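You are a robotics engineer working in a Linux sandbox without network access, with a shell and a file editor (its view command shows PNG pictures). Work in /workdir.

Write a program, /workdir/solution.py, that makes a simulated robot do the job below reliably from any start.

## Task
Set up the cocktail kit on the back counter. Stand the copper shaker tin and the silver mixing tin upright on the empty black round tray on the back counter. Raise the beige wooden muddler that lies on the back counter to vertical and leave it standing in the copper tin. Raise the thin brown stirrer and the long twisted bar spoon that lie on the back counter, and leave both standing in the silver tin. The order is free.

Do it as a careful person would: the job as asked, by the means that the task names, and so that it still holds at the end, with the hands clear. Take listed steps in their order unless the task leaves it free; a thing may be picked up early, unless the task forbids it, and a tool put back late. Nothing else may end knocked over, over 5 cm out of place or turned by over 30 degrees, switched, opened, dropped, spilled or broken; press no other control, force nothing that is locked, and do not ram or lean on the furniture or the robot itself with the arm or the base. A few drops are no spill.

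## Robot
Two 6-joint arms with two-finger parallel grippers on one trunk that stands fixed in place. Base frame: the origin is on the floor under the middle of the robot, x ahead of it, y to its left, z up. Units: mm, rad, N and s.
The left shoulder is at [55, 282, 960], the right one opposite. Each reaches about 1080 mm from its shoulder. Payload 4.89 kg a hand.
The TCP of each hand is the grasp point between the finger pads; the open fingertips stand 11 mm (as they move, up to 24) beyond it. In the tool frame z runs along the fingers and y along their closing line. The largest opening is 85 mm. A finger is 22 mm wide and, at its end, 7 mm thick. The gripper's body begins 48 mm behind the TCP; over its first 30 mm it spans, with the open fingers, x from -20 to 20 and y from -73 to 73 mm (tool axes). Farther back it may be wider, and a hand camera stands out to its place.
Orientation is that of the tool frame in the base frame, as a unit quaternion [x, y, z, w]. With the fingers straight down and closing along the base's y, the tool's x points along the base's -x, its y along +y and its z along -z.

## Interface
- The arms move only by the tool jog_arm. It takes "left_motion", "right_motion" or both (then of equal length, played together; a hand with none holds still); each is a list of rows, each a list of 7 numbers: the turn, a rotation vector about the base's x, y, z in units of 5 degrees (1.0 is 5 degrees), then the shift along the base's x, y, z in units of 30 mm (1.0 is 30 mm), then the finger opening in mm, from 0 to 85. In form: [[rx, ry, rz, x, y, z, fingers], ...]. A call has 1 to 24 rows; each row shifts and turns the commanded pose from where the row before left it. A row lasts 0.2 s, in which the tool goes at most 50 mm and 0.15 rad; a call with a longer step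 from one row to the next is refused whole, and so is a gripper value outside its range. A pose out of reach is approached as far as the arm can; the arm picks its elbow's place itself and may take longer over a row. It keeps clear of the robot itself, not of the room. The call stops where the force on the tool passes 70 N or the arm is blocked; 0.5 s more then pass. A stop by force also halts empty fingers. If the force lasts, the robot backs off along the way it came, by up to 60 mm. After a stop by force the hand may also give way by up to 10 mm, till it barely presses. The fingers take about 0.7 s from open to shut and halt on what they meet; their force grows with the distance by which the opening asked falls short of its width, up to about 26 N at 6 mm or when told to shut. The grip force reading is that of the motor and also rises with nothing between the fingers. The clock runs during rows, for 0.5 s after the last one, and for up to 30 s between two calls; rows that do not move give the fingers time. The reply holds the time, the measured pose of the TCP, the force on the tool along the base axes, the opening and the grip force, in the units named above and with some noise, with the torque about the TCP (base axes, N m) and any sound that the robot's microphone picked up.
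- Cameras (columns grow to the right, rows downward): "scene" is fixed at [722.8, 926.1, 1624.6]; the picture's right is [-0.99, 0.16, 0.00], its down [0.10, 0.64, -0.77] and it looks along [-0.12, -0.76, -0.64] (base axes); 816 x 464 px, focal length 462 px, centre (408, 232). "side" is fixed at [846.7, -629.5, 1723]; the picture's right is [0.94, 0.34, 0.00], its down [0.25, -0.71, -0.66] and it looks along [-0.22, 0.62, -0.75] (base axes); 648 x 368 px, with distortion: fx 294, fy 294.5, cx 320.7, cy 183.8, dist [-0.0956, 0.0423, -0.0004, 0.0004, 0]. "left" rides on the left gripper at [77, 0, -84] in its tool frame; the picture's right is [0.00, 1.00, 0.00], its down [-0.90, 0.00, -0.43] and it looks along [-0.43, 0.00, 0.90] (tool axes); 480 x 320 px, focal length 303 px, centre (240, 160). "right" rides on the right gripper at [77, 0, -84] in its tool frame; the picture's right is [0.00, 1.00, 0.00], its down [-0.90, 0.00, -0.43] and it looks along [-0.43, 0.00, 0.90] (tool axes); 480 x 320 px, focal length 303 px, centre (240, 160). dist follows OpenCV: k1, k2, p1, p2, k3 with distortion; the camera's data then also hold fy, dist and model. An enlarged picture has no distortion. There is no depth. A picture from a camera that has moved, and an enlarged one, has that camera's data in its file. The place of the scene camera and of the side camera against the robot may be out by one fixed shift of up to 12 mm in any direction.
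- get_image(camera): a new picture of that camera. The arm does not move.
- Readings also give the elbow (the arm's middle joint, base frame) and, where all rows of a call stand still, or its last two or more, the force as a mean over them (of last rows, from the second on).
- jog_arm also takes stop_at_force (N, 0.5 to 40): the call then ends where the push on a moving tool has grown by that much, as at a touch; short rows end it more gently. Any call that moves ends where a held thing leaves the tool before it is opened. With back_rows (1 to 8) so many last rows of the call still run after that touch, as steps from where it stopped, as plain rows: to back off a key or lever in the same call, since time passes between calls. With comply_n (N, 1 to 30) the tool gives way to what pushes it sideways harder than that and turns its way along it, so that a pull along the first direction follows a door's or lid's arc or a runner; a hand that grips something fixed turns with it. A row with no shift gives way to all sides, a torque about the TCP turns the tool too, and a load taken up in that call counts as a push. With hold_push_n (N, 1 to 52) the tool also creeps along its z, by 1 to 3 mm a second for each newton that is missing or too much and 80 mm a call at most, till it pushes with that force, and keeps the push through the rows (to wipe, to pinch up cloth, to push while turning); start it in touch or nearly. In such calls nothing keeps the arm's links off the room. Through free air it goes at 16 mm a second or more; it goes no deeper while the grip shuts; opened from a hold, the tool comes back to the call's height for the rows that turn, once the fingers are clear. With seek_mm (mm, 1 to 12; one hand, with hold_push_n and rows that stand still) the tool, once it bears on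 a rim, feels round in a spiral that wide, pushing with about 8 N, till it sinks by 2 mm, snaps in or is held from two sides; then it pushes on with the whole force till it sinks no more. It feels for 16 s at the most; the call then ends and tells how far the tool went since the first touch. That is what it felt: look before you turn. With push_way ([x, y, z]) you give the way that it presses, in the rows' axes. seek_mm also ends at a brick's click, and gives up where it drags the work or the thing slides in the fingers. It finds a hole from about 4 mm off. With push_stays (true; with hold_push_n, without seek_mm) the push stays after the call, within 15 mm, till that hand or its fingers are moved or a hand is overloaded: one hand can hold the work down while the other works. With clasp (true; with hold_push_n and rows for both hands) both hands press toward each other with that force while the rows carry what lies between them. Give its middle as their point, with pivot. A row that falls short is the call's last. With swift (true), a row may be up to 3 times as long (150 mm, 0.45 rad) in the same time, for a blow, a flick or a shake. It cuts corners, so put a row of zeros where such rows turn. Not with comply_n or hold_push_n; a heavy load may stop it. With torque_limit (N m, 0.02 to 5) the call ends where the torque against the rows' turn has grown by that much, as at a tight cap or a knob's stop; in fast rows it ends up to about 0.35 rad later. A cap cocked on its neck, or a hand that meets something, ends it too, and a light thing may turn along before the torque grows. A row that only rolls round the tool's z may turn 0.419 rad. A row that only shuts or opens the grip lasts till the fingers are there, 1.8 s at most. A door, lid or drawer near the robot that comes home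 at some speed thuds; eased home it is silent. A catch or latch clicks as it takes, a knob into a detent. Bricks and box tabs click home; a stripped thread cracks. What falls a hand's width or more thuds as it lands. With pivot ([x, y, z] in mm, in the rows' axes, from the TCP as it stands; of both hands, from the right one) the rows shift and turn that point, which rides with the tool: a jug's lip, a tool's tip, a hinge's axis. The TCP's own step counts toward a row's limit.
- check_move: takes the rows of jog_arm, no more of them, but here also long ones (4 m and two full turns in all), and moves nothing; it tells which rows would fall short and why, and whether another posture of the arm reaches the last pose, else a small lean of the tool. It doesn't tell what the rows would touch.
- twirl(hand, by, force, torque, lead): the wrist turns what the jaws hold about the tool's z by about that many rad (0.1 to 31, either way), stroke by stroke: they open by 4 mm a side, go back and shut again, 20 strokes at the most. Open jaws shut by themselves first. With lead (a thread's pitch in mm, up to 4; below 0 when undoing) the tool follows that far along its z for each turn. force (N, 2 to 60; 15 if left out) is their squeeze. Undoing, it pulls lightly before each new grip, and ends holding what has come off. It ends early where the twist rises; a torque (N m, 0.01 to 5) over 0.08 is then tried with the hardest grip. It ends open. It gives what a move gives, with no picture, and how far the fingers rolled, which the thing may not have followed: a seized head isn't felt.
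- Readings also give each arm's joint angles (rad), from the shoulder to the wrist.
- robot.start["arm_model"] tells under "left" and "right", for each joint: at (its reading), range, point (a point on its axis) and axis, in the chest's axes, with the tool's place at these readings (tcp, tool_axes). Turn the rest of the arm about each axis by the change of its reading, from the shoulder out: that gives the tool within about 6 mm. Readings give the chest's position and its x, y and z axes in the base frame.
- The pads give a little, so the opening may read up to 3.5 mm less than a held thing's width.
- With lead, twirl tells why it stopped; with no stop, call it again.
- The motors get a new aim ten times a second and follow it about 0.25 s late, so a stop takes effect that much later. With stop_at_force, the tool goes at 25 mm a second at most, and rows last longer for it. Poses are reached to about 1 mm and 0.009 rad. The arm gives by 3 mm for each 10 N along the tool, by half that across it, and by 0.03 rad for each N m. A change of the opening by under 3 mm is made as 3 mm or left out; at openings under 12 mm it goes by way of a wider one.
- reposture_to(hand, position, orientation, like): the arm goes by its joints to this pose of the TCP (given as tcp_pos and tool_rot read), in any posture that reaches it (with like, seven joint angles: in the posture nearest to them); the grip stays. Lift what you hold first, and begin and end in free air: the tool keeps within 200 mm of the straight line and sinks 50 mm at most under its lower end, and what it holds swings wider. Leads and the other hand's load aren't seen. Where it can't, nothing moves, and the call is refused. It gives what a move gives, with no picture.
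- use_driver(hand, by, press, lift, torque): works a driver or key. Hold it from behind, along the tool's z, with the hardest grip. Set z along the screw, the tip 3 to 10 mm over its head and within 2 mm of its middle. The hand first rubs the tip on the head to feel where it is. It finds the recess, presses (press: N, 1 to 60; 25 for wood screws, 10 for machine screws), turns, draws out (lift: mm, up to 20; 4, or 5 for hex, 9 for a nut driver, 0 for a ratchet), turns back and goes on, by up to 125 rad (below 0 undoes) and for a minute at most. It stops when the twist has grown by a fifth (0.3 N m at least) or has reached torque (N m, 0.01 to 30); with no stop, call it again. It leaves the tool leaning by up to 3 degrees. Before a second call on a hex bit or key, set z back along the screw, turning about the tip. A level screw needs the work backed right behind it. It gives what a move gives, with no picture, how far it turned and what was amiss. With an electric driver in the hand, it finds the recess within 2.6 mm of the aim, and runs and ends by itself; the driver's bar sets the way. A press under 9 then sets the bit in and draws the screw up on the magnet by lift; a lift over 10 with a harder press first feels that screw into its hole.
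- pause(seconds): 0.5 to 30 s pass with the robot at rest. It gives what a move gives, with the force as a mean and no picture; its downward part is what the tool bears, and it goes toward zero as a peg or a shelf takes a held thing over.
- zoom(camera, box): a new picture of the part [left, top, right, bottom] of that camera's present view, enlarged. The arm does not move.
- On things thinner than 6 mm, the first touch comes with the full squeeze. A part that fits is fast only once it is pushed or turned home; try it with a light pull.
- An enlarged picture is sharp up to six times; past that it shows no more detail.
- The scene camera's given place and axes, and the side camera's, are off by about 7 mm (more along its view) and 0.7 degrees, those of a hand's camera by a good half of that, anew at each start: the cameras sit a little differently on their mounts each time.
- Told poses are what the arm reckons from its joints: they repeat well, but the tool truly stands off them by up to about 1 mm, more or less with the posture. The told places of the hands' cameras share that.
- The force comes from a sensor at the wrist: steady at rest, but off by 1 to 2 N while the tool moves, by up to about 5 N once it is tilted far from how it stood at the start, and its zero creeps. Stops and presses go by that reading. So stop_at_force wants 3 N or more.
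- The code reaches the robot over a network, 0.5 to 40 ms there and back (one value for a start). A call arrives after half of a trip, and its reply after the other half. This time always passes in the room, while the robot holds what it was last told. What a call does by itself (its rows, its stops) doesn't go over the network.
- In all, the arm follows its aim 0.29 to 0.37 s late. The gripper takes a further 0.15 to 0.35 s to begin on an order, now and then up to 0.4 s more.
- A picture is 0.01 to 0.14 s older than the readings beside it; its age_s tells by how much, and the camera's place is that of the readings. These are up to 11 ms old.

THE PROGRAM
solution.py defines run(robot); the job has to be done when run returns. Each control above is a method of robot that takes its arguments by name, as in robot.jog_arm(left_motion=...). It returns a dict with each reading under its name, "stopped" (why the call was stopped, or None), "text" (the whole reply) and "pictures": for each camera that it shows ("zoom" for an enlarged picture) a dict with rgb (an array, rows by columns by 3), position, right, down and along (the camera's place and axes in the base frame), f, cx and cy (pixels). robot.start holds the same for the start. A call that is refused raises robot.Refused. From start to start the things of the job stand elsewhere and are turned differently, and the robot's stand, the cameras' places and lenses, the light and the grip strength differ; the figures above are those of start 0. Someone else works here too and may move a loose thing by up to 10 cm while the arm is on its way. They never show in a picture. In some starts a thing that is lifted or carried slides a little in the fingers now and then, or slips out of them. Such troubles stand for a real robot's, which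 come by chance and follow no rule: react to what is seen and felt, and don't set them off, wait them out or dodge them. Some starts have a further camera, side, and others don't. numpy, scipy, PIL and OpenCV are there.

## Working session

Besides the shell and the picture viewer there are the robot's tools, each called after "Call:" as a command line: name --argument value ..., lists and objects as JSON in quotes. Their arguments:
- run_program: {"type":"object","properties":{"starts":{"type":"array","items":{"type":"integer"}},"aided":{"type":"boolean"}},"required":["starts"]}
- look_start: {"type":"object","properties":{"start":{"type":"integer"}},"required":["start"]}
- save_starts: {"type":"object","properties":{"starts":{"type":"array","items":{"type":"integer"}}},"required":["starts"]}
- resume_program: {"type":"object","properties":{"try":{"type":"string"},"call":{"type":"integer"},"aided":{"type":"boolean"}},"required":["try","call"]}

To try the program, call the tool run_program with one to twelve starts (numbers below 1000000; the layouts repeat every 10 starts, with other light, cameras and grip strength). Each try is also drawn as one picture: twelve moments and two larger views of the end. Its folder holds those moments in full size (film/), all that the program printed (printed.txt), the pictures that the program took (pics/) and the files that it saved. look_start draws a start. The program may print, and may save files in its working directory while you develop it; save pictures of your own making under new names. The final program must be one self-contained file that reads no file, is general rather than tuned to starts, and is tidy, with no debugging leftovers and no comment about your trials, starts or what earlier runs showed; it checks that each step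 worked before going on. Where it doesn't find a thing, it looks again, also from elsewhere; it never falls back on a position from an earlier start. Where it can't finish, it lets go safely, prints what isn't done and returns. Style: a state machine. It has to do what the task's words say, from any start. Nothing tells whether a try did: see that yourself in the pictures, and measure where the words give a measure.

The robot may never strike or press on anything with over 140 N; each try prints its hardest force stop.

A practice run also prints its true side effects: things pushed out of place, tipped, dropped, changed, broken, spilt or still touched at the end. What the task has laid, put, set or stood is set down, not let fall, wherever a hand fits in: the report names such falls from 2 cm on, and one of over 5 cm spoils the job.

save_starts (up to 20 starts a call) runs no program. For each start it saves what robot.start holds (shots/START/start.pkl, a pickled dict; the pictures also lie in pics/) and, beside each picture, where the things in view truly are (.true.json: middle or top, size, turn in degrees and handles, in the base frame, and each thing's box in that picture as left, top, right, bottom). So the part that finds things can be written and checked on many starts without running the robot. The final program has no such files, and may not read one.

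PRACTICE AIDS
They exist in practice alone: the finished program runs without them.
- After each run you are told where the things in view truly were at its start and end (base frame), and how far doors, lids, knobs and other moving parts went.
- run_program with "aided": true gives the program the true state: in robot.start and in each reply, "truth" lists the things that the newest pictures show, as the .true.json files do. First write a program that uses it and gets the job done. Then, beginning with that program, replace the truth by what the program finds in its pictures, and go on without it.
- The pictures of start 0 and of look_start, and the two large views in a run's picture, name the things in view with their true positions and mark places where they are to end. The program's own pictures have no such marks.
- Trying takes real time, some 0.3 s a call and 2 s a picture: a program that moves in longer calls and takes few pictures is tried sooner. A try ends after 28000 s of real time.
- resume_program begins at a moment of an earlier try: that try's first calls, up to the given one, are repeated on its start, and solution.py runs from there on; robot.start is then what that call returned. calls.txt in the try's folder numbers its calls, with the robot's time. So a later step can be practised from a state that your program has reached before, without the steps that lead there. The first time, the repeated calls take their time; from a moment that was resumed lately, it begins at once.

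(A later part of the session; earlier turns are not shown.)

```bash
cd /workdir && cat src/vision.py
```

```text
# ---------------------------------------------------------------- pictures

# The scores from which a thing counts as seen.
TRAY_SEEN, TIN_SEEN, TIN_SEEN_PLAINLY = 0.3, 0.3, 0.4
STICK_SEEN, STICK_SEEN_CLOSE, STICK_SEEN_HELD = 0.42, 0.18, 0.35
STICK_SEEN_STANDING = {"stirrer": 0.33, "muddler": 0.46, "bar spoon": 0.58}


def blur(image, sigma):
    return cv2.GaussianBlur(image, (0, 0), sigma)


class View:
    """A picture with its camera. Spheres (x, y, z, radius) that stand in the way are masked out."""

    def __init__(self, picture, blockers=()):
        self.eye = np.array(picture["position"], float)
        self.axes = np.array([picture["right"], picture["down"], picture["along"]], float)
        self.focal, self.centre = picture["f"], np.array([picture["cx"], picture["cy"]]) - 0.5
        red, green, blue = np.moveaxis(np.log(picture["rgb"].astype(np.float32) + 10), -1, 0)
        self.light, self.redness = (red + 2 * green + blue) / 4, red - green
        self.warmth = red - blue - np.float32(np.percentile(red - blue, 25))
        self.clear = np.ones(self.light.shape, np.float32)
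        self.cache = {}
        for *centre, radius in blockers:
            depth = (centre - self.eye) @ self.axes[2]
            if depth > max(radius, 0.4 * np.linalg.norm(centre - self.eye)):
                cv2.circle(self.clear, tuple(map(int, self.project(np.array(centre)))),
                           int(self.focal * radius / depth), 0, -1)

    def project(self, points):
        local = (points - self.eye) @ self.axes.T
        return self.centre + self.focal * local[..., :2] / np.maximum(local[..., 2:], 1.0)

    def pixel_size(self, points):
        """The size in mm of a pixel at these points."""
        return float(np.median(np.linalg.norm(points - self.eye, axis=-1))) / self.focal

    def without(self, bodies, front=None):
        """This view with the bodies masked out and, given the counter's front, all but the free counter top."""
        view = copy.copy(self)
        view.clear, view.cache = self.clear.copy(), {}
        for body in bodies:
            ring = CIRCLE @ frame(body.axis, (0.6, 0.7, 0.4)).T
            ends = (body.foot - 4 * body.axis, body.head + 4 * body.axis)
            outline = np.vstack([end + ring * (radius + 5) for end, radius in zip(ends, body.radii)])
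            outline = outline[(outline - self.eye) @ self.axes[2] > 10]
            if len(outline) > 2:
                cv2.fillConvexPoly(view.clear, cv2.convexHull(self.project(outline).astype(np.int32)), 0)
        if front is not None:
            pixels = np.moveaxis(np.indices(self.clear.shape)[::-1], 0, -1)
            rays = (pixels - self.centre) / self.focal @ self.axes[:2] + self.axes[2]
            depth = self.eye[0] + rays[..., 0] * (COUNTER_Z - self.eye[2]) / np.minimum(rays[..., 2], -1e-3) - front
            view.clear[(depth < 5) | (depth > GLASS_DEPTH)] = 0
        return view

    def sample(self, image, points):
        """The image where these points show, zero outside."""
        flat = self.project(points).reshape(-1, 2).astype(np.float32)
        padded = np.resize(flat, (-(-len(flat) // 1024), 1024, 2))
        values = cv2.remap(image, padded, None, cv2.INTER_LINEAR)
        return values.reshape(-1, *image.shape[2:])[:len(flat)].reshape(*points.shape[:-1], *image.shape[2:])

    def edges(self, sigma):
        """Per pixel: the direction of the edge as a doubled angle, as long as it is plain (0 to 1), and the mask."""
        if not self.cache.keys() >= {0}:
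            tensor = 0
            for channel in (blur(self.light, 0.7), 0.5 * blur(self.warmth, 1.0)):
                gy, gx = np.gradient(channel)
                tensor = tensor + blur(np.dstack([gy * gy - gx * gx, -2 * gx * gy, gx * gx + gy * gy]), 0.7)
            strength = np.sqrt(tensor[..., 2:]) + 1e-6
            field_ = tensor[..., :2] / strength / (strength + 2 * np.percentile(strength, 30) + 0.01)
            self.cache[0] = np.dstack([field_ * self.clear[..., None], self.clear]).astype(np.float32)
        if sigma not in self.cache:
            self.cache[sigma] = blur(self.cache[0], sigma)
        return self.cache[sigma]

    def support(self, curves, spread):
        """For each piece of the curves: how well an edge runs along it within spread mm, and if it is in view."""
        dx, dy = np.moveaxis(unit(np.diff(self.project(curves), axis=-2)), -1, 0)
        sigma = round(spread / self.pixel_size(curves[..., 0, :]))
        cos, sin, clear = np.moveaxis(self.sample(self.edges(sigma), (curves[..., 1:, :] + curves[..., :-1, :]) / 2),
                                      -1, 0)
        return cos * (dx * dx - dy * dy) + sin * 2 * dx * dy, clear

    def mark(self, name, pixel):
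        """What sets a stick off from its surroundings (by about 1), the mask, and the width of the blur in mm."""
        sigma = max(0.8, round((3.6 if name == "bar spoon" else 1.6) / pixel) / 2)
        if (name, sigma) not in self.cache:
            if name == "bar spoon":
                image = np.sqrt(np.maximum(cv2.cornerMinEigenVal(self.light, 3, 3), 0)) / 0.08
            elif name == "stirrer":
                image = (self.redness + 0.4 * self.warmth) / 0.12
            else:
                image = (np.minimum(self.warmth, 0.45) + 0.5 * self.light) / 0.35
            self.cache[name, sigma] = np.dstack([blur(image, sigma), self.clear])
        return self.cache[name, sigma], sigma * pixel


@dataclass
class Sighting:
    body: Body
    score: float
    seen: float = 1.0    # the part of it that was in view


def grid(*ranges):
    return np.stack(np.meshgrid(*[np.arange(*r) for r in ranges], indexing="ij"), -1).reshape(-1, len(ranges))


def peaks(candidates, scores, apart, count):
    """The best candidates that lie apart from each other."""
    scores, found = scores.copy(), []
    for _ in range(count):
        found.append(candidates[scores.argmax()])
        scores[(np.abs(candidates - found[-1]) < apart).all(1)] = -np.inf
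    return found


def climb(score, start, steps, rounds):
    """Raises score, which takes rows of parameters, from start by a search on ever finer grids."""
    best, steps = np.array(start, float), np.array(steps, float)
    span = 2 if len(best) <= 3 else 1
    moves = grid(*[(-span, span + 1)] * len(best))
    moves = moves[np.argsort(np.abs(moves).sum(1), kind="stable")]
    for _ in range(rounds):
        for _ in range(6):
            scores = score(best + moves * steps)
            move = moves[scores.argmax()]
            best += move * steps
            if np.abs(move).max() < span:
                break
        steps /= 2
    return best, float(scores.max())


# ---------------------------------------------------------------- finding the counter, the tray and the tins

def camera_error(view, hand, gap):
    """How far a hand's camera sits from its told place (tool axes), by the light side faces of the fingers."""
    tip, inner, outer, length = fingertip(gap), gap / 2 + 1.8, gap / 2 + 7.1, 35.0
    along, across = np.linspace(tip - length + 3, tip - 3, 6), np.linspace(inner + 1.2, outer - 1.2, 3)
    border = [[11, y, z, 0, way, 0] for y, way in ((inner, 1), (outer, -1)) for z in along]
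    border += [[11, y, z, 0, 0, way] for z, way in ((tip - length, 1.6), (tip, -1.6)) for y in across]
    points, inward = np.hsplit(np.vstack([border, np.array(border) * [1, -1, 1, 1, -1, 1]]), 2)
    light = np.dstack([blur(view.light, 0.8), np.ones_like(view.light)])

    def contrast(shifts, inset=0.5):
        on, off = (view.sample(light, hand.to_base(points + way * inset * inward - shifts[:, None])) for way in (1, -1))
        return np.where(off[..., 1] > 0.99, np.tanh((on - off)[..., 0] / 0.4), 0.7).mean(1)

    shifts = grid((-12, 12.5), (-10, 10.5), (-12, 16.5))
    error, score = climb(contrast, shifts[contrast(shifts, 0.9).argmax()], (0.5, 0.5, 0.5), 3)
    return error if score > 0.7 else np.zeros(3)


def mean_support(views, curves, spread):
    """The mean support of each curve in the views; a curve that is hardly in view gets little."""
    support, clear = np.sum([view.support(curves, spread) for view in views], axis=(0, -1))
    return support / (clear + 10)


def find_front(views):
    """The x of the counter's front edge: the farthest long straight line before the bare top."""
    xs = np.arange(380.0, 760.0)
    lines = np.stack(np.broadcast_arrays(xs[:, None], np.arange(-500.0, 700.0, 15.0), COUNTER_Z), axis=-1)
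    plain = xs[mean_support(views, lines, 0) > 0.36]
    return float(plain.max()) if len(plain) else None


def find_tray(views, room):
    """The middle (x, y) of the tray, near where it was if it was seen before; trays of glasses look cluttered."""
    def rim(p, spread=0):
        return mean_support(views, np.c_[p, np.full(len(p), COUNTER_Z + TRAY_RIM)][:, None] + TRAY_RADIUS * CIRCLE,
                            spread)

    def clutter(p):
        floor = np.r_[p, COUNTER_Z] + np.vstack([radius * CIRCLE for radius in (30, 60, 90, 115)])
        edges = np.vstack([view.sample(view.edges(0), floor) for view in views])
        return np.hypot(edges[:, 0], edges[:, 1]).sum() / (edges[:, 2].sum() + 1)

    places = room.places(6, room.tray, 130)
    fits = [climb(rim, place, (3, 3), 3) for place in peaks(places, rim(places, 2.5), 40, 5)]
    if room.tray is None:
        fits = [(place, support) for place, support in fits if clutter(place) < 0.33]
    place, support = max(fits, key=lambda fit: fit[1], default=(None, 0.0))
    return place if support > TRAY_SEEN else None


def tin_support(views, shape, feet, axes, spread, pieces=48):
    """How well the edges in the views follow the outline of a tin at each place, and its highlights if it lies."""
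    total = seen = 0
    lying = axes[:, 2:] < 0.6
    for view in views:
        rise = ((view.eye - feet) * axes).sum(1, keepdims=True)
        out = view.eye - feet - rise * axes
        girth = shape.radius(rise)
        graze = np.arccos(np.clip(girth / (np.linalg.norm(out, axis=1, keepdims=True) + 1e-6), -1, 1))
        out = unit(out)
        side = np.cross(axes, out)

        def wall(angle, height):
            return (feet[:, None] + height[..., None] * axes[:, None]
                    + (shape.radius(height) * np.cos(angle))[..., None] * out[:, None]
                    + (shape.radius(height) * np.sin(angle))[..., None] * side[:, None])

        sweep, run = np.linspace(-1, 1, pieces + 1)[None], np.linspace(0, shape.height, pieces // 3 + 1)[None]
        curves = [(wall(sweep * np.where(rise > shape.height, math.pi, graze), run[:, -1:]), 1.0),
                  (wall(sweep[:, ::4] * np.where(rise < 0, math.pi, graze), run[:, :1]), graze / 2),
                  (wall(graze, run), graze > 0), (wall(-graze, run), graze > 0)]
        if lying.any():
            curves += [(wall(part * graze, run), 0.5 * lying * (graze > 0)) for part in (-0.45, -0.15, 0.15, 0.45)]
        for curve, weight in curves:
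            support, clear = view.support(curve, spread)
            total, seen = total + (support * weight).sum(1), seen + (clear * weight).sum(1)
    return total / (seen + 0.5 * pieces)


def best_tin(views, name, placing, candidates, steps):
    """The best sighting of a tin near the candidates, which placing turns into feet and axes."""
    shape = TINS[name]

    def score(p, spread=0, pieces=48):
        return tin_support(views, shape, *placing(p), spread, pieces)

    def coloured(tin):
        points = np.linspace(tin.foot, tin.head, 12)[:, None] + 15 * CIRCLE[::8]
        warmth, clear = np.sum([view.sample(np.dstack([view.warmth * view.clear, view.clear]), points)
                                for view in views], axis=(0, 1, 2))
        return warmth > 0.42 * clear if name == "copper tin" else warmth < 0.52 * clear

    steps = np.array(steps, float)
    batches = np.array_split(candidates, len(candidates) // 9000 + 1)
    rough = np.concatenate([score(batch, steps[0], 24) for batch in batches])
    found = [Sighting(None, 0.0)]
    for start in peaks(candidates, rough, 7 * steps, 6):
        fit, support = climb(score, climb(lambda p: score(p, steps[0] / 2), start, steps, 1)[0], steps / 2, 3)
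        (foot,), (axis,) = placing(fit[None])
        tin = Body(name, foot, foot + axis * shape.height)
        if coloured(tin):
            found.append(Sighting(tin, support))
    return max(found, key=lambda sighting: sighting.score)


def find_standing_tin(views, name, room, places):
    def placing(p):
        return np.c_[p, room.floor(p)], np.tile(UP, (len(p), 1))

    return best_tin(views, name, placing, places, (2.5, 2.5))


def find_fallen_tin(views, name, room, places, yaws):
    """A tin that lies on its side, perhaps with one end on the tray's rim."""
    shape = TINS[name]

    def placing(p):
        x, y, yaw, tilt, lift = p.T
        slope = shape.taper + np.clip(tilt, -0.2, 0.2)
        axes = np.c_[np.cos(yaw) * np.cos(slope), np.sin(yaw) * np.cos(slope), np.sin(slope)]
        half = axes[:, 2] * shape.height / 2
        z = np.maximum(shape.foot * np.cos(slope) + half, shape.mouth * np.cos(slope) - half) + np.clip(lift, 0, 12)
        return np.c_[x, y, COUNTER_Z + z] - axes * shape.height / 2, axes

    attitudes = np.array([(yaw, 0, 2) for yaw in yaws])
    candidates = np.c_[np.repeat(places, len(attitudes), axis=0), np.tile(attitudes, (len(places), 1))]
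    return best_tin(views, name, placing, candidates, (5, 5, 0.06, 0.06, 3))


def find_tin(views, name, room):
    """The tin, standing or fallen, anywhere on the counter apart from the other one; None if it isn't seen."""
    def vacant(places):
        for other in room.others(name):
            places = places[np.linalg.norm(places - other.middle[:2], axis=1) > 65]
        return places

    standing = find_standing_tin(views, name, room, vacant(room.places(6)))
    if standing.score < TIN_SEEN_PLAINLY:
        fallen = find_fallen_tin([view.without([], room.front) for view in views], name, room,
                                 vacant(room.places(12)), np.arange(0, math.tau, 0.175))
        if fallen.score > TIN_SEEN_PLAINLY:
            return fallen.body
    return standing.body if standing.score > TIN_SEEN else None


def find_again(view, body, room):
    """A tin or a lying stick, at or near the place where it was last seen."""
    name, least = body.name, TIN_SEEN
    view = view.without(room.others(name), room.front if name in STICKS and STICKS[name].thin else None)
    if name in STICKS:
        sighting, least = trace(view, body, 30), STICK_SEEN_CLOSE
    elif body.standing:
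        sighting = find_standing_tin([view], name, room, room.places(5, body.middle, 130))
    else:
        sighting = find_fallen_tin([view], name, room, room.places(5, body.middle, 20),
                                   azimuth(body.axis) + np.linspace(-0.2, 0.2, 5))
    if sighting.score < least:
        raise Failed(f"the {name} is not seen where it should be")
    return sighting.body


def find_held_tin(view, tin, hand):
    """Where a tin that was gripped at this place has got to; it can slide and swing between the pads."""
    local, pivot = tin.moved(hand.to_local), np.array([0.0, 0.0, 12.0])
    tangent = unit(np.cross(local.axis, (0, 1, 0)))

    def placing(p):
        swing = Rotation.from_rotvec(p[:, 2:3] * [0, 1, 0] + p[:, 3:4] * tangent)
        feet = swing.apply(local.foot - pivot + p[:, :1] * local.axis + p[:, 1:2] * tangent) + pivot
        return hand.to_base(feet + p[:, 4:5] * [0, 1, 0]), swing.apply(local.axis) @ hand.R.T

    slips = grid((-36, 7, 3), (-18, 19, 3), (-0.5, 0.51, 0.05), (-0.1, 0.11, 0.1), (0, 1))
    return best_tin([view], tin.name, placing, slips, (1.5, 1.5, 0.025, 0.03, 1))


# ---------------------------------------------------------------- finding the sticks

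def ridge(view, name, origins, axes, stations, shown=True):
    """How plainly the shaft of a stick runs along each of these lines (up to 1)."""
    points = origins[:, None] + stations[:, None] * axes[:, None]
    across = np.cross(axes, unit(origins + stations.mean() * axes - view.eye))
    broadside, across = np.linalg.norm(across, axis=1), unit(across)[:, None]
    image, fuzz = view.mark(name, view.pixel_size(origins + stations.mean() * axes))
    core, beside = 0.5 * STICKS[name].radius, 1.2 * STICKS[name].radius + 3.5 * fuzz
    mark, clear = np.moveaxis([view.sample(image, points + offset * across)
                               for offset in (-core, core, -beside, beside)], -1, 0)
    clear = (clear.min(0) > 0.99) & shown
    plain = np.tanh(1.5 * np.maximum(mark[:2].mean(0) - mark[2:].max(0), 0))
    return (plain * clear).sum(1) / (clear.sum(1) + 0.1 * len(stations) / (broadside ** 2 + 1e-6))


def silhouette(view, name, strip):
    """For a strip of points along a stick: how surely each shows the stick (0 to 1), and if it is in view."""
    mark, clear = np.moveaxis(view.sample(view.mark(name, view.pixel_size(strip))[0], strip), -1, 0)
    flanks = clear > 0.99
    flanks[:, 7:-7] = False
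    clear = (clear > 0.99) & (flanks.sum(1, keepdims=True) >= 4)

    def against_flanks(values):
        return (values - np.ma.median(np.ma.array(values, mask=~flanks), axis=1).filled(0)[:, None]) * clear

    mark = against_flanks(mark)
    presence = 2 * mark / max(0.5, np.percentile(mark[:, 20:-20].max(1), 80)) - 0.5
    if name == "bar spoon":
        presence = np.maximum(presence, np.abs(against_flanks(view.sample(view.light, strip))) / 0.2 - 0.7)
    return np.clip(presence, 0, 1), clear


def trace(view, stick, slack, either_way=False):
    """Fits the silhouette of a lying stick near its supposed place, up to slack along it."""
    name, shape = stick.name, STICKS[stick.name]
    s, t = np.arange(-slack, shape.length + slack + 1.0), np.arange(-24.0, 25.0)
    widths = np.maximum(np.interp(np.arange(shape.length + 1), shape.stations, shape.widths),
                        min(shape.widths) + 0.4 * view.pixel_size(stick.middle))
    template = np.clip(widths[:, None] + 0.5 - np.abs(t[6:-6]), 0, 1).astype(np.float32)
    for _ in range(2):
        axis, step = stick.axis, unit(np.cross(UP, stick.axis))
        if not shape.thin:
            step = step / abs(step @ unit(np.cross(axis, stick.middle - view.eye)))
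        presence, clear = silhouette(view, name, stick.foot + s[:, None, None] * axis + t[:, None] * step)
        gain = ((presence - 0.5) * clear).astype(np.float32)
        fits = np.array([cv2.matchTemplate(gain, way.copy(), cv2.TM_CCORR)
                         for way in (template, template[::-1])[:1 + either_way]])
        fits -= 0.1 * np.abs(s[:fits.shape[1], None])
        flipped, first, shift = np.unravel_index(fits.argmax(), fits.shape)
        rows, placed = slice(first, first + len(template)), np.zeros_like(gain)
        placed[rows, shift:shift + template.shape[1]] = template[::-1] if flipped else template
        weight = presence * ndimage.maximum_filter1d(placed, 9, axis=1)
        mass = weight.sum(1)
        lean, offset = np.polyfit(s, weight @ t / np.maximum(mass, 1e-6), 1, w=np.minimum(mass, 3) + 1e-3)
        ends = [stick.foot + at * axis + (offset + lean * at) * step for at in s[rows][[0, -1]]]
        stick = Body(name, *(ends[::-1] if flipped else ends))
    filled = 2 * max(float(fits.max()), 0) / ((placed * clear).sum() + 1)
    plain = ridge(view, name, stick.foot[None], stick.axis[None], np.arange(25, shape.length - 5, 4))[0]
    return Sighting(stick, float(filled * plain), float(clear[rows, 18 + shift].mean()))


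def find_lying_stick(view, name, room, places):
    """The best sighting of a stick that lies across one of these places."""
    shape = STICKS[name]
    spots = np.c_[places, room.floor(places) + shape.radius]
    pixel = view.pixel_size(spots)
    mark, clear = np.moveaxis(view.mark(name, pixel)[0], -1, 0)
    strength = view.sample((mark - ndimage.grey_opening(mark, int(8 * shape.radius / pixel) + 5)) * clear, spots)
    spots = spots[np.argsort(-strength)[:1000 if shape.thin else 3000]][::1 if shape.thin else 3]
    yaws = np.arange(0, math.pi, math.pi / 36)
    lines = np.c_[np.repeat(spots, len(yaws), axis=0), np.tile(yaws, len(spots))]

    def score(p, reach):
        return ridge(view, name, p[:, :3], np.c_[np.cos(p[:, 3]), np.sin(p[:, 3]), np.zeros(len(p))],
                     np.linspace(-reach, reach, 9))

    found = []
    for line in peaks(lines, score(lines, 32), (60, 60, 60, 0.3), 4):
        line, _ = climb(lambda p: score(np.c_[p[:, :2], np.full(len(p), line[2]), p[:, 2]], 50), line[[0, 1, 3]],
                        (1, 1, 0.02), 2)
        middle = np.r_[line[:2], room.floor(line[None, :2]) + shape.radius]
        half = level(line[2]) * shape.length / 2
        rough = trace(view, Body(name, middle - half, middle + half), int(shape.length / 2), either_way=True)
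        found.append(trace(view, rough.body, 30, either_way=True))
    return max(found, key=lambda sighting: sighting.score * min(sighting.seen, 0.8))


def find_stick_on_counter(views, name, room):
    """The best sighting of a lying stick in the views, apart from the things found before."""
    front = room.front if STICKS[name].thin else None
    sightings = [find_lying_stick(view.without(room.others(name), front), name, room, room.places(2.5, view.eye, 520))
                 for view in views]
    return max([Sighting(None, 0.0)] + [sighting for sighting in sightings if sighting.seen > 0.55],
               key=lambda sighting: sighting.score * sighting.seen ** 2)


def find_held_stick(view, stick, hand):
    """Where a stick that was gripped at this place has got to; it can swing between the pads."""
    shape, hinge = STICKS[stick.name], hand.R[:, 1]
    reach = float((hand.p - stick.foot) @ stick.axis)
    stations = -np.arange(25, reach - 15, 4)
    widths = np.interp(reach + stations, shape.stations, shape.widths)[:, None]

    def lines(swings):
        axes = Rotation.from_rotvec(swings[:, :1] * hinge).apply(stick.axis)
        return stick.foot + stick.axis * reach + swings[:, 1:] * np.cross(hinge, axes), axes

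    def score(swings):
        pinches, axes = lines(swings)
        shaft = pinches[:, None] + stations[:, None] * axes[:, None]
        across = unit(np.cross(axes, pinches - view.eye))[:, None]
        support, clear = np.sum([view.support(shaft + way * widths * across, 0) for way in (-1, 1)], axis=(0, -1))
        return ((ridge(view, stick.name, pinches, axes, stations) + support / (clear + len(stations) / 2)) / 2
                - 0.15 * np.abs(swings[:, 0]))

    swings = grid((-0.9, 0.9, 0.012), (-14, 14.5))
    swing, plain = climb(score, swings[score(swings).argmax()], (0.005, 0.5), 2)
    (pinch,), (axis,) = lines(swing[None])
    return Sighting(Body(stick.name, pinch - axis * reach, pinch + axis * (shape.length - reach)), plain)


def find_stick_in_tin(view, name, tin):
    """The best sighting of a stick that stands in the tin, seen over its rim and through its mouth."""
    shape, vessel = STICKS[name], TINS[tin.name]
    stations = np.arange(shape.length - 135, shape.length - 4, 3.0)

    def lines(p):
        feet = tin.foot + np.c_[p[:, :2], np.full(len(p), TIN_FLOOR)]
        return feet, unit(tin.head + np.c_[p[:, 2:], np.zeros(len(p))] - feet)

    def score(p):
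        feet, axes = lines(p)
        points = feet[:, None] + stations[:, None] * axes[:, None]
        under = (tin.head[2] - points[..., 2:]) / (view.eye[2] - points[..., 2:])
        through = np.linalg.norm((points + under * (view.eye - points) - tin.head)[..., :2], axis=-1)
        shown = (under[..., 0] < 0) | (through < vessel.mouth - 5)
        inside = (np.hypot(*p[:, :2].T) < vessel.foot + 2) & (np.hypot(*p[:, 2:].T) < vessel.mouth + 2)
        return ridge(view, name, feet, axes, stations, shown) * inside

    feet = grid((-30, 31, 6), (-30, 31, 6))
    tops = np.vstack([(vessel.mouth - shape.radius) * CIRCLE[:, :2], grid((-24, 25, 12), (-24, 25, 12))])
    leans = np.c_[np.repeat(feet, len(tops), axis=0), np.tile(tops, (len(feet), 1))]
    lean, plain = max((climb(score, start, (2, 2, 1.5, 1.5), 2) for start in peaks(leans, score(leans), 15, 4)),
                      key=lambda fit: fit[1])
    (foot,), (axis,) = lines(lean[None])
    return Sighting(Body(name, foot, foot + axis * shape.length), plain)


def find_stick(views, name, room, tin=None):
    """The stick on the counter or, if it is seen better there, in the tin; None if it isn't seen."""
    lying = find_stick_on_counter(views, name, room)
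    margins = [(lying.score - STICK_SEEN, lying.body)]
    if tin is not None:
        standing = [find_stick_in_tin(view, name, tin) for view in views]
        margins += [(sighting.score - STICK_SEEN_STANDING[name], sighting.body) for sighting in standing]
    margin, stick = max(margins, key=lambda pair: pair[0])
    return stick if margin > 0 else None
```

```bash
cd /workdir && sed -n 1,330p src/job.py
```

```text
# ---------------------------------------------------------------- errands

def carrying(held, axis, tool_way):
    """The tool's rotation that lays the held body along axis, with the fingers pointing most nearly along tool_way."""
    return frame(axis, tool_way) @ frame(held.axis, (-0.01, 0, 1)).T


def tray_spot(room, name):
    """Where a tin belongs on the tray."""
    return np.r_[room.tray + TINS[name].spot, COUNTER_Z + TRAY_FLOOR]


class Errand:
    """Taking one thing somewhere with one arm, while the other arm keeps to its post."""

    last_look = 40.0    # how far from the grip the thing is looked at for the last time

    def __init__(self, arm, name):
        self.arm, self.name, self.room = arm, name, arm.room
        self.body = self.room.bodies[name]
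        self.post = self.choose_post()
        self.grip, self.way_out = self.choose_grip()
        self.gripped = None    # where the thing was in the tool frame as the fingers shut
        self.goal = None

    def choose_post(self):
        return self.arm.other.home

    def free(self, pose, way, held=None, skip=()):
        """The least free room on the straight way from pose."""
        return self.arm.clearance(glide(pose.shifted(way), pose), self.opening, held, (self.name, *skip),
                                  self.post).min()

    def look_again(self):
        self.body = self.room.bodies[self.name] = find_again(self.arm.look(), self.body, self.room)

    def approach(self):
        """Brings the hand close to the grip, and makes sure by two looks that the thing is there."""
        arm = self.arm
        arm.other.travel(self.post)
        for _ in range(3):
            hover = self.grip.shifted(90 * self.way_out)
            arm.opening = OPEN if arm.clearance(stay(hover), OPEN)[0] > 10 else self.opening
            arm.travel(hover)
            self.look_again()
            self.grip, self.way_out = self.choose_grip()
            if np.linalg.norm(self.grip.p + 90 * self.way_out - hover.p) < 15:
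                break
        arm.opening = self.opening
        arm.travel(self.grip.shifted(self.last_look * self.way_out), 25, room_wanted=8)
        if self.has_moved(find_again(arm.look(), self.body, self.room)):
            raise Failed(f"the {self.name} has been moved")

    def take(self, least, most, held):
        if not least < self.arm.gap < most:
            raise Failed(f"the fingers did not get hold of the {self.name}")
        self.arm.held = self.gripped = held
        del self.room.bodies[self.name]

    def let_go(self):
        arm = self.arm
        self.body = self.room.bodies[self.name] = arm.held.moved(arm.pose.to_base)
        arm.held = None
        arm.fingers(self.opening)

    def withdraw(self, distance=90.0):
        """Backs the hand off the thing, as far as there is room."""
        arm = self.arm
        path = glide(arm.pose, arm.pose.shifted(distance * self.way_out))
        free = arm.clearance(path, arm.opening, skip=(self.name, "counter", "tray"))
        last = np.argmax(np.r_[free < min(free[0], 5) - 2, True]) - 1
        arm.slide(path[0][last] - arm.pose.p)

    def abandon(self):
        """Lowers whatever is still held until it rests on something, and gets the hand clear."""
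        arm = self.arm
        holding, arm.held = arm.holding, None
        if holding:
            arm.feel(-400 * UP, slowly=0)
        if EMPTY_GAP < arm.gap < self.opening - 4:
            arm.fingers(self.opening)
        self.withdraw()


class PlaceTin(Errand):
    """Stands a tin on the tray. It is pinched by its wall at the rim, whether it stands or lies."""

    opening, last_look = 36.0, 52.0
    leeway = 26.0    # how high the tin is carried over the counter, and over the tray's rim

    def choose_grip(self):
        tin, shape = self.body, TINS[self.name]
        natural = level(0.3 if self.arm.side == "right" else -0.3)

        def options():
            for out in CIRCLE[:-1:2] @ frame(tin.axis, natural + 0.01 * UP).T:
                wall = unit(-tin.axis - shape.taper * out)
                for ahead in (np.cross(tin.axis, out), np.cross(out, tin.axis)):
                    for pitch in np.radians([75, 65, 55, 45]):
                        R = frame(wall * math.sin(pitch) + ahead * math.cos(pitch), wall)
                        grip = Pose(tin.head + out * (shape.mouth - 1.5) + wall * 16 - R[:, 2] * 6, R)
                        yield (12 * (1 - ahead @ (natural if tin.standing else -UP)) + 10 * abs(pitch - 1.2)
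                               + 0.5 * out[1], (grip, -wall))

        def clearance(option):
            grip, way_out = option
            held = tin.moved(grip.to_local)
            goal = self.standing_at(tray_spot(self.room, self.name), natural, held)
            return min(self.free(grip, 90 * way_out, skip=("counter",)), self.free(goal, 60 * UP),
                       4 * self.free(grip, 0 * UP))

        return choose(options(), clearance, 8, 35, f"to grip the {self.name}")

    @staticmethod
    def standing_at(spot, ahead, held):
        R = carrying(held, UP, ahead)
        return Pose(spot - R @ held.foot, R)

    def choose_goal(self, spots):
        """The hand's pose that stands the held tin on one of the spots, the earlier the better."""
        held, ahead = self.arm.held, azimuth(self.arm.pose.R[:, 2]) if self.body.standing else 0.0
        options = [(0.5 * rank + 10 * abs(swing), self.standing_at(spot, level(ahead + swing), held))
                   for rank, spot in enumerate(spots) for swing in np.arange(-5, 6) * 0.25]
        self.goal = choose(options, lambda goal: self.free(goal, 70 * UP, held, ("counter", "tray")), 4, 25,
                           f"to stand the {self.name}")

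    def has_moved(self, tin):
        return np.linalg.norm(tin.head - self.body.head) > 7

    def grasp(self):
        arm = self.arm
        if arm.feel(self.grip.p - arm.pose.p, slowly=0):
            raise Failed(f"the fingers met something before they were around the wall of the {self.name}")
        arm.fingers(0)
        self.take(2.5, 16, self.body.moved(arm.pose.to_local))

    def look_at_held(self):
        """Measures where the tin hangs now; gives the view and how far the tin has slid since it was gripped."""
        arm, view, gripped = self.arm, self.arm.look(), self.gripped
        sighting = find_held_tin(view, gripped.moved(arm.pose.to_base), arm.pose)
        if sighting.score > TIN_SEEN:
            arm.held = sighting.body.moved(arm.pose.to_local)
        return view, float((gripped.head - arm.held.head) @ gripped.axis)

    def carry(self):
        arm = self.arm
        arm.slide((self.leeway + 4) * UP, 10)
        self.way_out = UP
        if self.look_at_held()[1] > 10:
            raise Failed(f"the {self.name} has slid in the fingers")
        for _ in range(3):
            self.choose_goal([tray_spot(self.room, self.name)])
            arm.travel(self.goal.shifted((TRAY_RIM - TRAY_FLOOR + self.leeway) * UP), 25, room_wanted=22)
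            view, _ = self.look_at_held()
            tray = find_tray([view.without([arm.held.moved(arm.pose.to_base), *self.room.others()])], self.room)
            if tray is None or np.linalg.norm(tray - self.room.tray) < 15:
                return self.choose_goal([tray_spot(self.room, self.name)])
            self.room.tray = tray
        raise Failed("the tray does not stay where it is")

    def set_down(self):
        arm = self.arm
        arm.travel(self.goal.shifted((arm.pose.p[2] - self.goal.p[2]) * UP), 15, room_wanted=8)
        for _ in range(3):
            touched = arm.feel(self.goal.p - 12 * UP - arm.pose.p, slowly=24)
            if touched and arm.pose.p[2] - self.goal.p[2] < 5:
                return self.let_go()
            self.look_at_held()
            tin = arm.held.moved(arm.pose.to_base)
            height = tin.foot[2] - self.room.floor(tin.foot[None, :2])[0]
            if touched and height < 5:
                return self.let_go()
            self.goal = arm.pose.shifted(-height * UP)
        raise Failed(f"the {self.name} finds no footing")

    def put_down(self):
        here = self.arm.held.moved(self.arm.pose.to_base).middle
        places = self.room.places(20, here, 250)
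        from_tray = np.linalg.norm(places - self.room.tray, axis=1)
        places = places[(places[:, 0] > self.room.front + 45) & ((from_tray < 85) | (from_tray > TRAY_RADIUS + 45))]
        places = places[np.argsort(np.linalg.norm(places - here[:2], axis=1))[:60]]
        self.choose_goal(np.c_[places, self.room.floor(places)])
        self.arm.travel(self.goal.shifted(35 * UP), 20, room_wanted=8)
        self.set_down()

    def check(self):
        self.withdraw()
        self.look_again()
        if not on_tray(self.room, self.name):
            raise Failed(f"the {self.name} does not stand on the tray")


class LayAside(Errand):
    """Lays a stick or a fallen tin on a free part of the counter, where it can then be gripped properly."""

    @property
    def girth(self):
        return 2 * TINS[self.name].radius(45) if self.name in TINS else 2 * STICKS[self.name].radius

    @property
    def opening(self):
        return min(self.girth + (22 if self.girth < 10 else 26), OPEN)

    def holds(self):
        """The ways to grip the thing from above: drawback, distance from its foot, the camera's side, pitch."""
        length = np.linalg.norm(self.body.head - self.body.foot)
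        stations = np.arange(45, 46 if self.name in TINS else length - 10, 15)
        return [(0.05 * abs(station - 0.45 * length) + 0.2 * (90 - pitch), station, way, pitch)
                for station in stations for way in (0, math.pi) for pitch in (90, 80, 65)]

    def choose_grip(self):
        def options():
            for drawback, station, way, pitch in self.holds():
                point = self.body.foot + station * self.body.axis
                point[2] += 11 * math.cos(math.radians(pitch)) - (self.girth / 2 if self.name in STICKS else 18)
                for yaw in (0, 0.12, -0.12):
                    R = pointing(azimuth(self.body.axis) + way + yaw, math.radians(pitch))
                    yield drawback + 25 * abs(yaw), Pose(point - R[:, 2] * fingertip(self.opening), R)

        def clearance(grip):
            return self.free(grip, 90 * UP, skip=("counter", "tray"))

        return choose(options(), clearance, 5, 15, f"to grip the {self.name}"), UP

    def has_moved(self, body):
        along = (body.foot - self.body.foot) @ self.body.axis
        across = np.cross(self.body.axis, UP) @ (body.foot - self.body.foot
                                                 + body.axis * ((self.grip.p - body.foot) @ body.axis))
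        spare = np.linalg.norm((self.body.head - self.grip.p)[:2])
        return abs(along) > 12 + spare / 5 or abs(across) > 6 + self.girth / 25

    def grasp(self):
        arm = self.arm
        touched = arm.feel(self.grip.p - 3 * UP - arm.pose.p, slowly=10)
        if arm.pose.p[2] - self.grip.p[2] > 7:
            raise Failed(f"the fingers met something before they were around the {self.name}")
        if self.girth < 10:
            for opening in (18, 14, 10, 6):
                arm.fingers(opening)
        elif touched:
            arm.slide((fingertip(self.girth) - fingertip(self.opening)) * UP)
        arm.fingers(0)
        lying = self.body.moved(arm.pose.to_local)
        axis, reach = unit(lying.axis * [1, 0, 1]), -lying.foot @ lying.axis
        foot = (lying.foot + reach * lying.axis) * [1, 0, 1] - reach * axis
        self.take(max(0.6 * self.girth, EMPTY_GAP), self.girth + 8,
                  Body(self.name, foot, foot + axis * np.linalg.norm(lying.head - lying.foot)))

    def lift(self):
        """Lifts the held thing, after drawing it out from between its neighbours if need be."""
        arm, along = self.arm, unit(self.body.axis * [1, 1, 0])
        on_the_tray = np.linalg.norm(self.body.middle[:2] - self.room.tray) < TRAY_RADIUS
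        skip = ("counter", "tray") if on_the_tray else ("counter",)

        def clearance(shift):
            drawn = arm.pose.shifted(shift)
            free = arm.clearance(glide(arm.pose, drawn), self.opening, arm.held, skip)
            return self.free(drawn, 45 * UP, arm.held, skip) if free.min() > min(free[0], 4) - 2 else -math.inf

        options = [(weight * abs(distance), distance * way) for distance in range(-200, 201, 20)
                   for way, weight in ((along, 0.05), (np.cross(UP, along), 0.15))]
        shift = choose(options, clearance, -math.inf, 4, f"to lift the {self.name}")
        if shift.any():
            arm.slide(3 * UP)
            arm.slide(shift, 8)
        arm.slide(45 * UP, 10)

    def choose_goal(self, places, headings):
        """The hand's pose that lays the held thing on one of the places, the earlier the better."""
        held, options = self.arm.held, []
        slope = TINS[self.name].taper if self.name in TINS else 0.0
        for rank, place in enumerate(places):
            for heading in headings:
                R = carrying(held, level(heading) + slope * UP, -UP)
                foot = np.r_[place, COUNTER_Z + (held.radii[0] if slope else self.girth / 2)]
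                options.append((0.5 * rank, Pose(foot - (R @ (held.middle - held.foot)) * [1, 1, 0] - R @ held.foot, R)))
        self.goal = choose(options, lambda goal: self.free(goal, 50 * UP, held, ("counter",)), 10, 50,
                           f"to lay the {self.name} down")
        self.arm.travel(self.goal.shifted(45 * UP), 25, room_wanted=15)

    def free_places(self):
        """Places along the middle of the counter that the left arm reaches well, the nearest first."""
        places = grid((self.room.front + 110, self.room.front + 171, 30), (self.room.tray[1] + 280, 600, 30))
        return places[np.argsort(np.linalg.norm(places - self.arm.pose.p[:2], axis=1))]

    def carry(self):
        self.lift()
        self.choose_goal(self.free_places(), (math.pi, 2.5, -2.5) if self.name in TINS else (1.7, -1.7))

    def set_down(self):
        if not self.arm.feel(self.goal.p - 8 * UP - self.arm.pose.p, slowly=18):
            raise Failed(f"the counter was not felt under the {self.name}")
        self.way_out = UP
        self.let_go()

    def put_down(self):
        LayAside.choose_goal(self, self.free_places(), (1.7, -1.7, 1.3, -1.3))
        LayAside.set_down(self)

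    def check(self):
        self.withdraw()
        self.look_again()


class StandStick(LayAside):
    """Raises a stick by its upper end and stands it in its tin, while the other hand's camera watches."""

    over_rim = 55.0    # how high over the rim the stick's foot is brought

    @property
    def tin(self):
        return self.room.bodies[STICKS[self.name].tin]

    def __init__(self, arm, name):
        super().__init__(arm, name)
        self.way_back = []

    def choose_post(self):
        """Where the other hand's camera is to watch the tin from; not where it is now."""
        watcher, beside = self.arm.other, self.arm.pose if self.arm.holding else self.arm.home
        options = [(17 * abs(heading - 1.4) + 0.08 * (230 - height) + 0.03 * (distance - 280),
                    watching(self.tin.head + 50 * UP, heading, distance, height))
                   for heading in (1.57, 1.4, 1.22, 1.05) for height in (230, 200, 170, 140) for distance in (280, 320)]
        options = [(drawback, post) for drawback, post in options if np.linalg.norm(post.p - watcher.pose.p) > 45]
        return choose(options, lambda post: watcher.clearance(stay(post), OPEN, beside=beside)[0], 10, 25,
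                      "to watch the tin")

    def holds(self):
```

```bash
cd /workdir && sed -n 330,620p src/job.py; cat src/devtail.py src/faulttail.py
```

```text
    def holds(self):
        shape = STICKS[self.name]
        return [(0.4 * (90 - pitch), shape.length - shape.overhang, 0, pitch) for pitch in (90, 80)]

    def find_tin_again(self):
        """Looks at the tin from the post; gives the view."""
        view = self.arm.other.look()
        self.room.bodies[self.tin.name] = find_again(view, self.tin, Room(self.room.front, self.room.tray))
        return view

    def reserve(self, goal):
        """How far under goal the hand can go, shut or open, before it comes near the rim; up to 15 mm."""
        drops = np.arange(-40.0, 16.0)
        hand = np.vstack([hand_spheres(self.girth), hand_spheres(self.opening)])
        free = (self.tin.distance(goal.to_base(hand[:, :3]) - drops[:, None, None] * UP) - hand[:, 3]).min(1)
        return drops[np.argmax(np.r_[free < 3, True]) - 1] if free[0] >= 3 else drops[0]

    def choose_entry(self):
        """The hand's pose at which the held stick reaches the floor of the tin; a thin one leans away a little."""
        held, tin, thin = self.arm.held, self.tin, STICKS[self.name].thin
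        inside = [body for body in self.room.others(tin.name) if body.name in STICKS and body.standing]
        options = []
        for heading, lean, aside in grid((-1.25, 0.3, 0.15), (0, 0.36 if thin else 0.01, 0.07), (-13, 14, 13)):
            R = carrying(held, UP + lean * level(heading), level(heading))
            foot = tin.foot + TIN_FLOOR * UP + turn(UP, heading) @ [-70 * lean, aside, 0]
            crowding = sum(max(20 - body.distance(np.linspace(foot, foot + 160 * UP, 17)).min(), 0) for body in inside)
            options.append((10 * abs(heading + 0.5) + 20 * abs(lean - 0.14 * thin) + 0.3 * abs(aside) + crowding,
                            Pose(foot - R @ held.foot, R)))

        def clearance(goal):
            return min(self.free(goal, self.rise * UP, skip=(tin.name, "tray")), 30 + 1.2 * min(self.reserve(goal), 0))

        self.goal = choose(options, clearance, 4, 30, f"to put the {self.name} into the {tin.name}")

    @property
    def rise(self):
        return TINS[self.tin.name].height + self.over_rim

    def choose_stops(self):
        """Two poses beside the tray with the stick upright: one low over the counter, one as high as it has to go."""
        held, top = self.arm.held, self.tin.foot[2] + self.rise
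        corner = np.array([self.room.front, self.room.tray[1] + TRAY_RADIUS, 0])
        options = []
        for heading in (-0.5, -0.2, -0.8):
            R = carrying(held, UP + 0.1 * level(heading), level(heading))
            options += [(10 * abs(heading + 0.5) + 0.1 * abs(depth - 150) + 0.03 * aside + 0.1 * height,
                         [Pose(corner + [depth, aside, z] - R @ held.foot, R) for z in (COUNTER_Z + height, top)])
                        for depth, aside, height in grid((60, 211, 30), (130, 341, 70), (50, 201, 50))]
        return choose(options, lambda stops: self.free(stops[0], stops[1].p - stops[0].p, held), 12, 25,
                      f"to raise the {self.name}")

    def carry(self):
        arm = self.arm
        self.lift()
        self.choose_entry()
        for stop in self.choose_stops():
            arm.travel(stop, 30)
            self.way_back.insert(0, stop)
        for _ in range(5):
            arm.travel(self.goal.shifted(self.rise * UP), 30)
            sighting = find_held_stick(self.find_tin_again(), self.gripped.moved(arm.pose.to_base), arm.pose)
            if not on_tray(self.room, self.tin.name):
                raise Failed(f"the {self.tin.name} is no longer on the tray")
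            if sighting.score < STICK_SEEN_HELD:
                self.post = self.choose_post()
                arm.other.travel(self.post)
                continue
            arm.held = sighting.body.moved(arm.pose.to_local)
            self.choose_entry()
            if np.linalg.norm((arm.pose.to_base(arm.held.foot) - self.goal.to_base(arm.held.foot))[:2]) < 10:
                return
        raise Failed(f"the {self.name} is not seen in line with the {self.tin.name}")

    def set_down(self):
        arm = self.arm
        arm.travel(self.goal.shifted(self.rise * UP), 20)
        end, sideways = self.goal.p - self.reserve(self.goal) * UP, self.goal.R[:, 1]
        for aside in (6, -6, None):
            touched = arm.feel((end[2] - arm.pose.p[2]) * UP, slowly=30 + self.reserve(self.goal))
            height = arm.pose.p[2] - self.goal.p[2]
            if not touched or height < 12 or aside is None:
                break
            arm.slide(15 * UP)
            arm.slide(((self.goal.p - arm.pose.p) @ sideways + aside) * sideways)
        if height > STICKS[self.name].overhang + 12:
            arm.slide((self.rise - height) * UP)
            raise Failed(f"the {self.name} does not go down into the {self.tin.name}")
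        self.way_out = unit(-self.goal.R[:, 2] * [1, 1, 0] + max(-self.goal.R[2, 2], 0.15) * UP)
        self.let_go()

    def put_down(self):
        self.arm.held = self.gripped
        for stop in self.way_back:
            self.arm.travel(stop, 30)
        super().put_down()

    def check(self):
        self.withdraw(130)
        sighting = find_stick_in_tin(self.find_tin_again(), self.name, self.tin)
        if sighting.score < STICK_SEEN_STANDING[self.name]:
            raise Failed(f"the {self.name} is not seen in the {self.tin.name}")
        self.room.bodies[self.name] = sighting.body


# ---------------------------------------------------------------- the job

def on_tray(room, name):
    tin = room.bodies.get(name)
    return (tin is not None and room.tray is not None and tin.standing
            and np.linalg.norm(tin.foot[:2] - room.tray) < TRAY_FLAT - TINS[name].foot - 5)


class State(Enum):
    ORIENT = auto()
    SURVEY = auto()
    CHOOSE = auto()
    APPROACH = auto()
    GRASP = auto()
    CARRY = auto()
    SET_DOWN = auto()
    CHECK = auto()
    RECOVER = auto()
    FINISH = auto()


class Job:
    """The state machine. Each state is a method that gives the next state; one that fails leads to RECOVER."""

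    TRIES = 8

    def __init__(self, robot):
        self.link, self.room = Link(robot), Room()
        self.left, self.right = Arm("left", self.link, self.room), Arm("right", self.link, self.room)
        self.left.other, self.right.other = self.right, self.left
        self.errand = None
        self.tries = Counter()
        self.set_down_well = set()    # things whose last grip ended with setting them down where they belong
        self.surveyed = False         # nothing has been touched since the last survey

    def run(self):
        state = State.ORIENT
        while state is not None:
            try:
                state = getattr(self, state.name.lower())()
            except Failed as failure:
                print(f"{state.name}: {failure}")
                state = State.RECOVER if self.errand else State.FINISH

    def lookouts(self):
        """Views over the counter, one after the other: four that cover it, then more from other sides."""
        front = self.room.front
        poses = [(self.left, self.left.home), (self.right, self.right.home),
                 (self.left, overlooking(front - 20, 170)), (self.right, overlooking(front - 20, -20)),
                 (self.right, overlooking(front + 70, -300, 0.7)), (self.left, overlooking(front + 70, 60, -0.7)),
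                 (self.left, overlooking(front + 70, 330)), (self.left, overlooking(front + 30, 640, 0.3))]
        for arm in (self.left, self.right):
            arm.opening = OPEN
            with if_possible():
                arm.travel(arm.home)
        for arm, pose in poses:
            with if_possible():
                arm.other.travel(arm.other.home)
                arm.travel(pose)
            yield arm.look()

    def orient(self):
        views = [arm.view(self.link.robot.start["pictures"][arm.side]) for arm in (self.left, self.right)]
        more = self.lookouts()
        while (front := find_front(views)) is None:
            views = [next(more, None)]
            if views[0] is None:
                raise Failed("the counter is not found")
        self.room.front = front
        return State.SURVEY

    def survey(self):
        views = []
        for view in self.lookouts():
            views.append(view)
            if len(views) >= 4 and len(views) % 2 == 0:
                self.locate(views, thorough=len(views) == 8)
                if len(self.room.bodies) == len(TINS) + len(STICKS):
                    break
        self.surveyed = True
        return State.CHOOSE

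    def locate(self, views, thorough):
        """Finds the tray and the things anew; if thorough, a stick that was lost is also sought in its tin."""
        room = self.room
        tray = find_tray([view.without(room.others(*STICKS)) for view in views], room)
        room.tray, room.bodies = room.tray if tray is None else tray, {}
        if room.tray is None:
            return
        for name in TINS:
            if (tin := find_tin(views, name, room)) is not None:
                room.bodies[name] = tin
        for name in ("muddler", "bar spoon", "stirrer"):
            tin = STICKS[name].tin
            inside = on_tray(room, tin) and (name in self.set_down_well or thorough and self.tries[name])
            if (stick := find_stick(views, name, room, room.bodies[tin] if inside else None)) is not None:
                room.bodies[name] = stick

    def is_done(self, name):
        if name in TINS:
            return on_tray(self.room, name) and name in self.set_down_well
        return name in self.room.bodies and self.room.bodies[name].standing and on_tray(self.room, STICKS[name].tin)

    def choose(self):
        for name in (*TINS, *STICKS):
            if self.is_done(name) or name not in self.room.bodies or self.tries[name] >= self.TRIES:
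                continue
            if name in TINS:
                ways = [(PlaceTin, self.right), (PlaceTin, self.left)]
            elif self.is_done(STICKS[name].tin):
                ways = [(StandStick, self.left)]
            else:
                continue
            if not self.room.bodies[name].standing:
                ways += [(LayAside, self.left), (LayAside, self.right)]
            for kind, arm in ways:
                try:
                    self.errand = kind(arm, name)
                except Failed:
                    continue
                self.tries[name] += 1
                self.surveyed = False
                return State.APPROACH
        return State.FINISH if self.surveyed else State.SURVEY

    def approach(self):
        self.errand.approach()
        return State.GRASP

    def grasp(self):
        self.set_down_well.discard(self.errand.name)
        self.errand.grasp()
        return State.CARRY

    def carry(self):
        self.errand.carry()
        return State.SET_DOWN

    def set_down(self):
        self.errand.set_down()
        self.set_down_well.add(self.errand.name)
        return State.CHECK

    def check(self):
        self.errand.check()
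        self.errand = None
        return State.CHOOSE

    def recover(self):
        errand, self.errand = self.errand, None
        if errand.arm.holding:
            with if_possible():
                errand.put_down()
        with if_possible():
            errand.abandon()
        return State.SURVEY

    def finish(self):
        for arm in (self.left, self.right):
            with if_possible():
                arm.travel(arm.home.shifted([-60, 0, 0]))
        undone = [name for name in (*TINS, *STICKS) if not self.is_done(name)]
        print(f"Not done: {', '.join(undone)}." if undone else "The cocktail kit is set up.")


def run(robot):
    Job(robot).run()


# ---- DEV ONLY
import pickle, time, traceback
_LOG = open('log.txt', 'w'); _DATA = []
def _log(*a): print(*a, file=_LOG, flush=True)
def _b(b): return None if b is None else f"{b.name[:3]} {b.foot.round().astype(int).tolist()}->{b.head.round().astype(int).tolist()}"
_jog = Link.jog
def jog(self, side, rows, **o):
    s = _jog(self, side, rows, **o); r = self.readings
    _log('  %.1f' % r['clock'], side[0], len(rows), 'feel' if o else '', r[side + '_tcp_pos'], 'F', r[side + '_force'], 'gap', r[side + '_finger_gap'], (s or '')[:90], r.get('sound') or '', 'HEARD ' + r['text'][r['text'].find('ound'):][:120] if 'ound' in r['text'] else '')
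    return s
Link.jog = jog
_view = Arm.view
def view(self, picture):
    j = _JOB[0]
    _DATA.append(dict(state=_JOB[1], cam=self.side, pic=picture, err=self.camera_error, cur=j.errand and j.errand.name, front=self.room.front, tray=self.room.tray,
                      bodies={n: (b.foot, b.head) for n, b in self.room.bodies.items()}, held={a.side: (a.held.name, a.held.foot, a.held.head) for a in (self, self.other) if a.held},
                      readings={k: v for k, v in self.link.readings.items() if k.startswith(('left_', 'right_', 'clock'))}))
    _log('  pic', len(_DATA) - 1, self.side)
    return _view(self, picture)
Arm.view = view
def _wrap(name):
    f = globals()[name]
    def g(*a, **k):
        t = time.time(); r = f(*a, **k)
        if isinstance(r, Sighting): _log('     ', name, '%.2f/%.1f' % (r.score, r.seen), _b(r.body), '%.1fs' % (time.time() - t))
        else: _log('     ', name, _b(r) if isinstance(r, Body) else r)
        return r
    globals()[name] = g
for _n in ('find_front', 'find_tray', 'find_standing_tin', 'find_fallen_tin', 'find_held_tin', 'find_lying_stick', 'find_held_stick', 'find_stick_in_tin', 'find_stick_on_counter', 'find_again'): _wrap(_n)
_JOB = [None, None]
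def _state(s):
    f = getattr(Job, s.name.lower())
    def g(self):
        _JOB[:] = self, s.name
        _log('==', s.name, self.errand and (type(self.errand).__name__, self.errand.name, self.errand.arm.side))
        try: return f(self)
        except Failed as e: _log('FAILED', e); raise
    setattr(Job, s.name.lower(), g)
for _s in State: _state(_s)
def run(robot):
    try: Job(robot).run()
    finally: pickle.dump(_DATA, open('data.pkl', 'wb'))

# ---- FAULT INJECTION (practice only)
_F = dict(rng=None, left={}, errand=None)
_P = {"copper tin": PT, "silver tin": PT, "stirrer": PS, "muddler": PS, "bar spoon": PS}
_jog2 = Link.jog
def jog(self, side, rows, **o):
    j, state = _JOB
    if _F['rng'] is None:
        _F['rng'] = np.random.default_rng(int(self.robot.start['pictures']['left']['rgb'].sum()) + SEED)
        _F['left'] = {n: int(_F['rng'].integers(4, 30 if n in TINS else 46)) if _F['rng'].random() < p else None for n, p in _P.items()}
        _log('faults', _F['left'])
    e = j and j.errand
    if e and state == 'CARRY' and side == e.arm.side and e.arm.holding and _F['left'][e.name] is not None:
        k = _F['left'][e.name]
        if k >= len(rows):
            _F['left'][e.name] -= len(rows)
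        else:
            _F['left'][e.name] = None
            gap = e.arm.gap
            if k: _jog2(self, side, rows[:k], **o)
            _log('INJECT drop', e.name)
            _jog2(self, side, [[0.0] * 6 + [gap + 14]] * 4)
            _jog2(self, side, [[0.0] * 6 + [0.0]] * 3)
            return 'dropped'
    return _jog2(self, side, rows, **o)
Link.jog = jog
```

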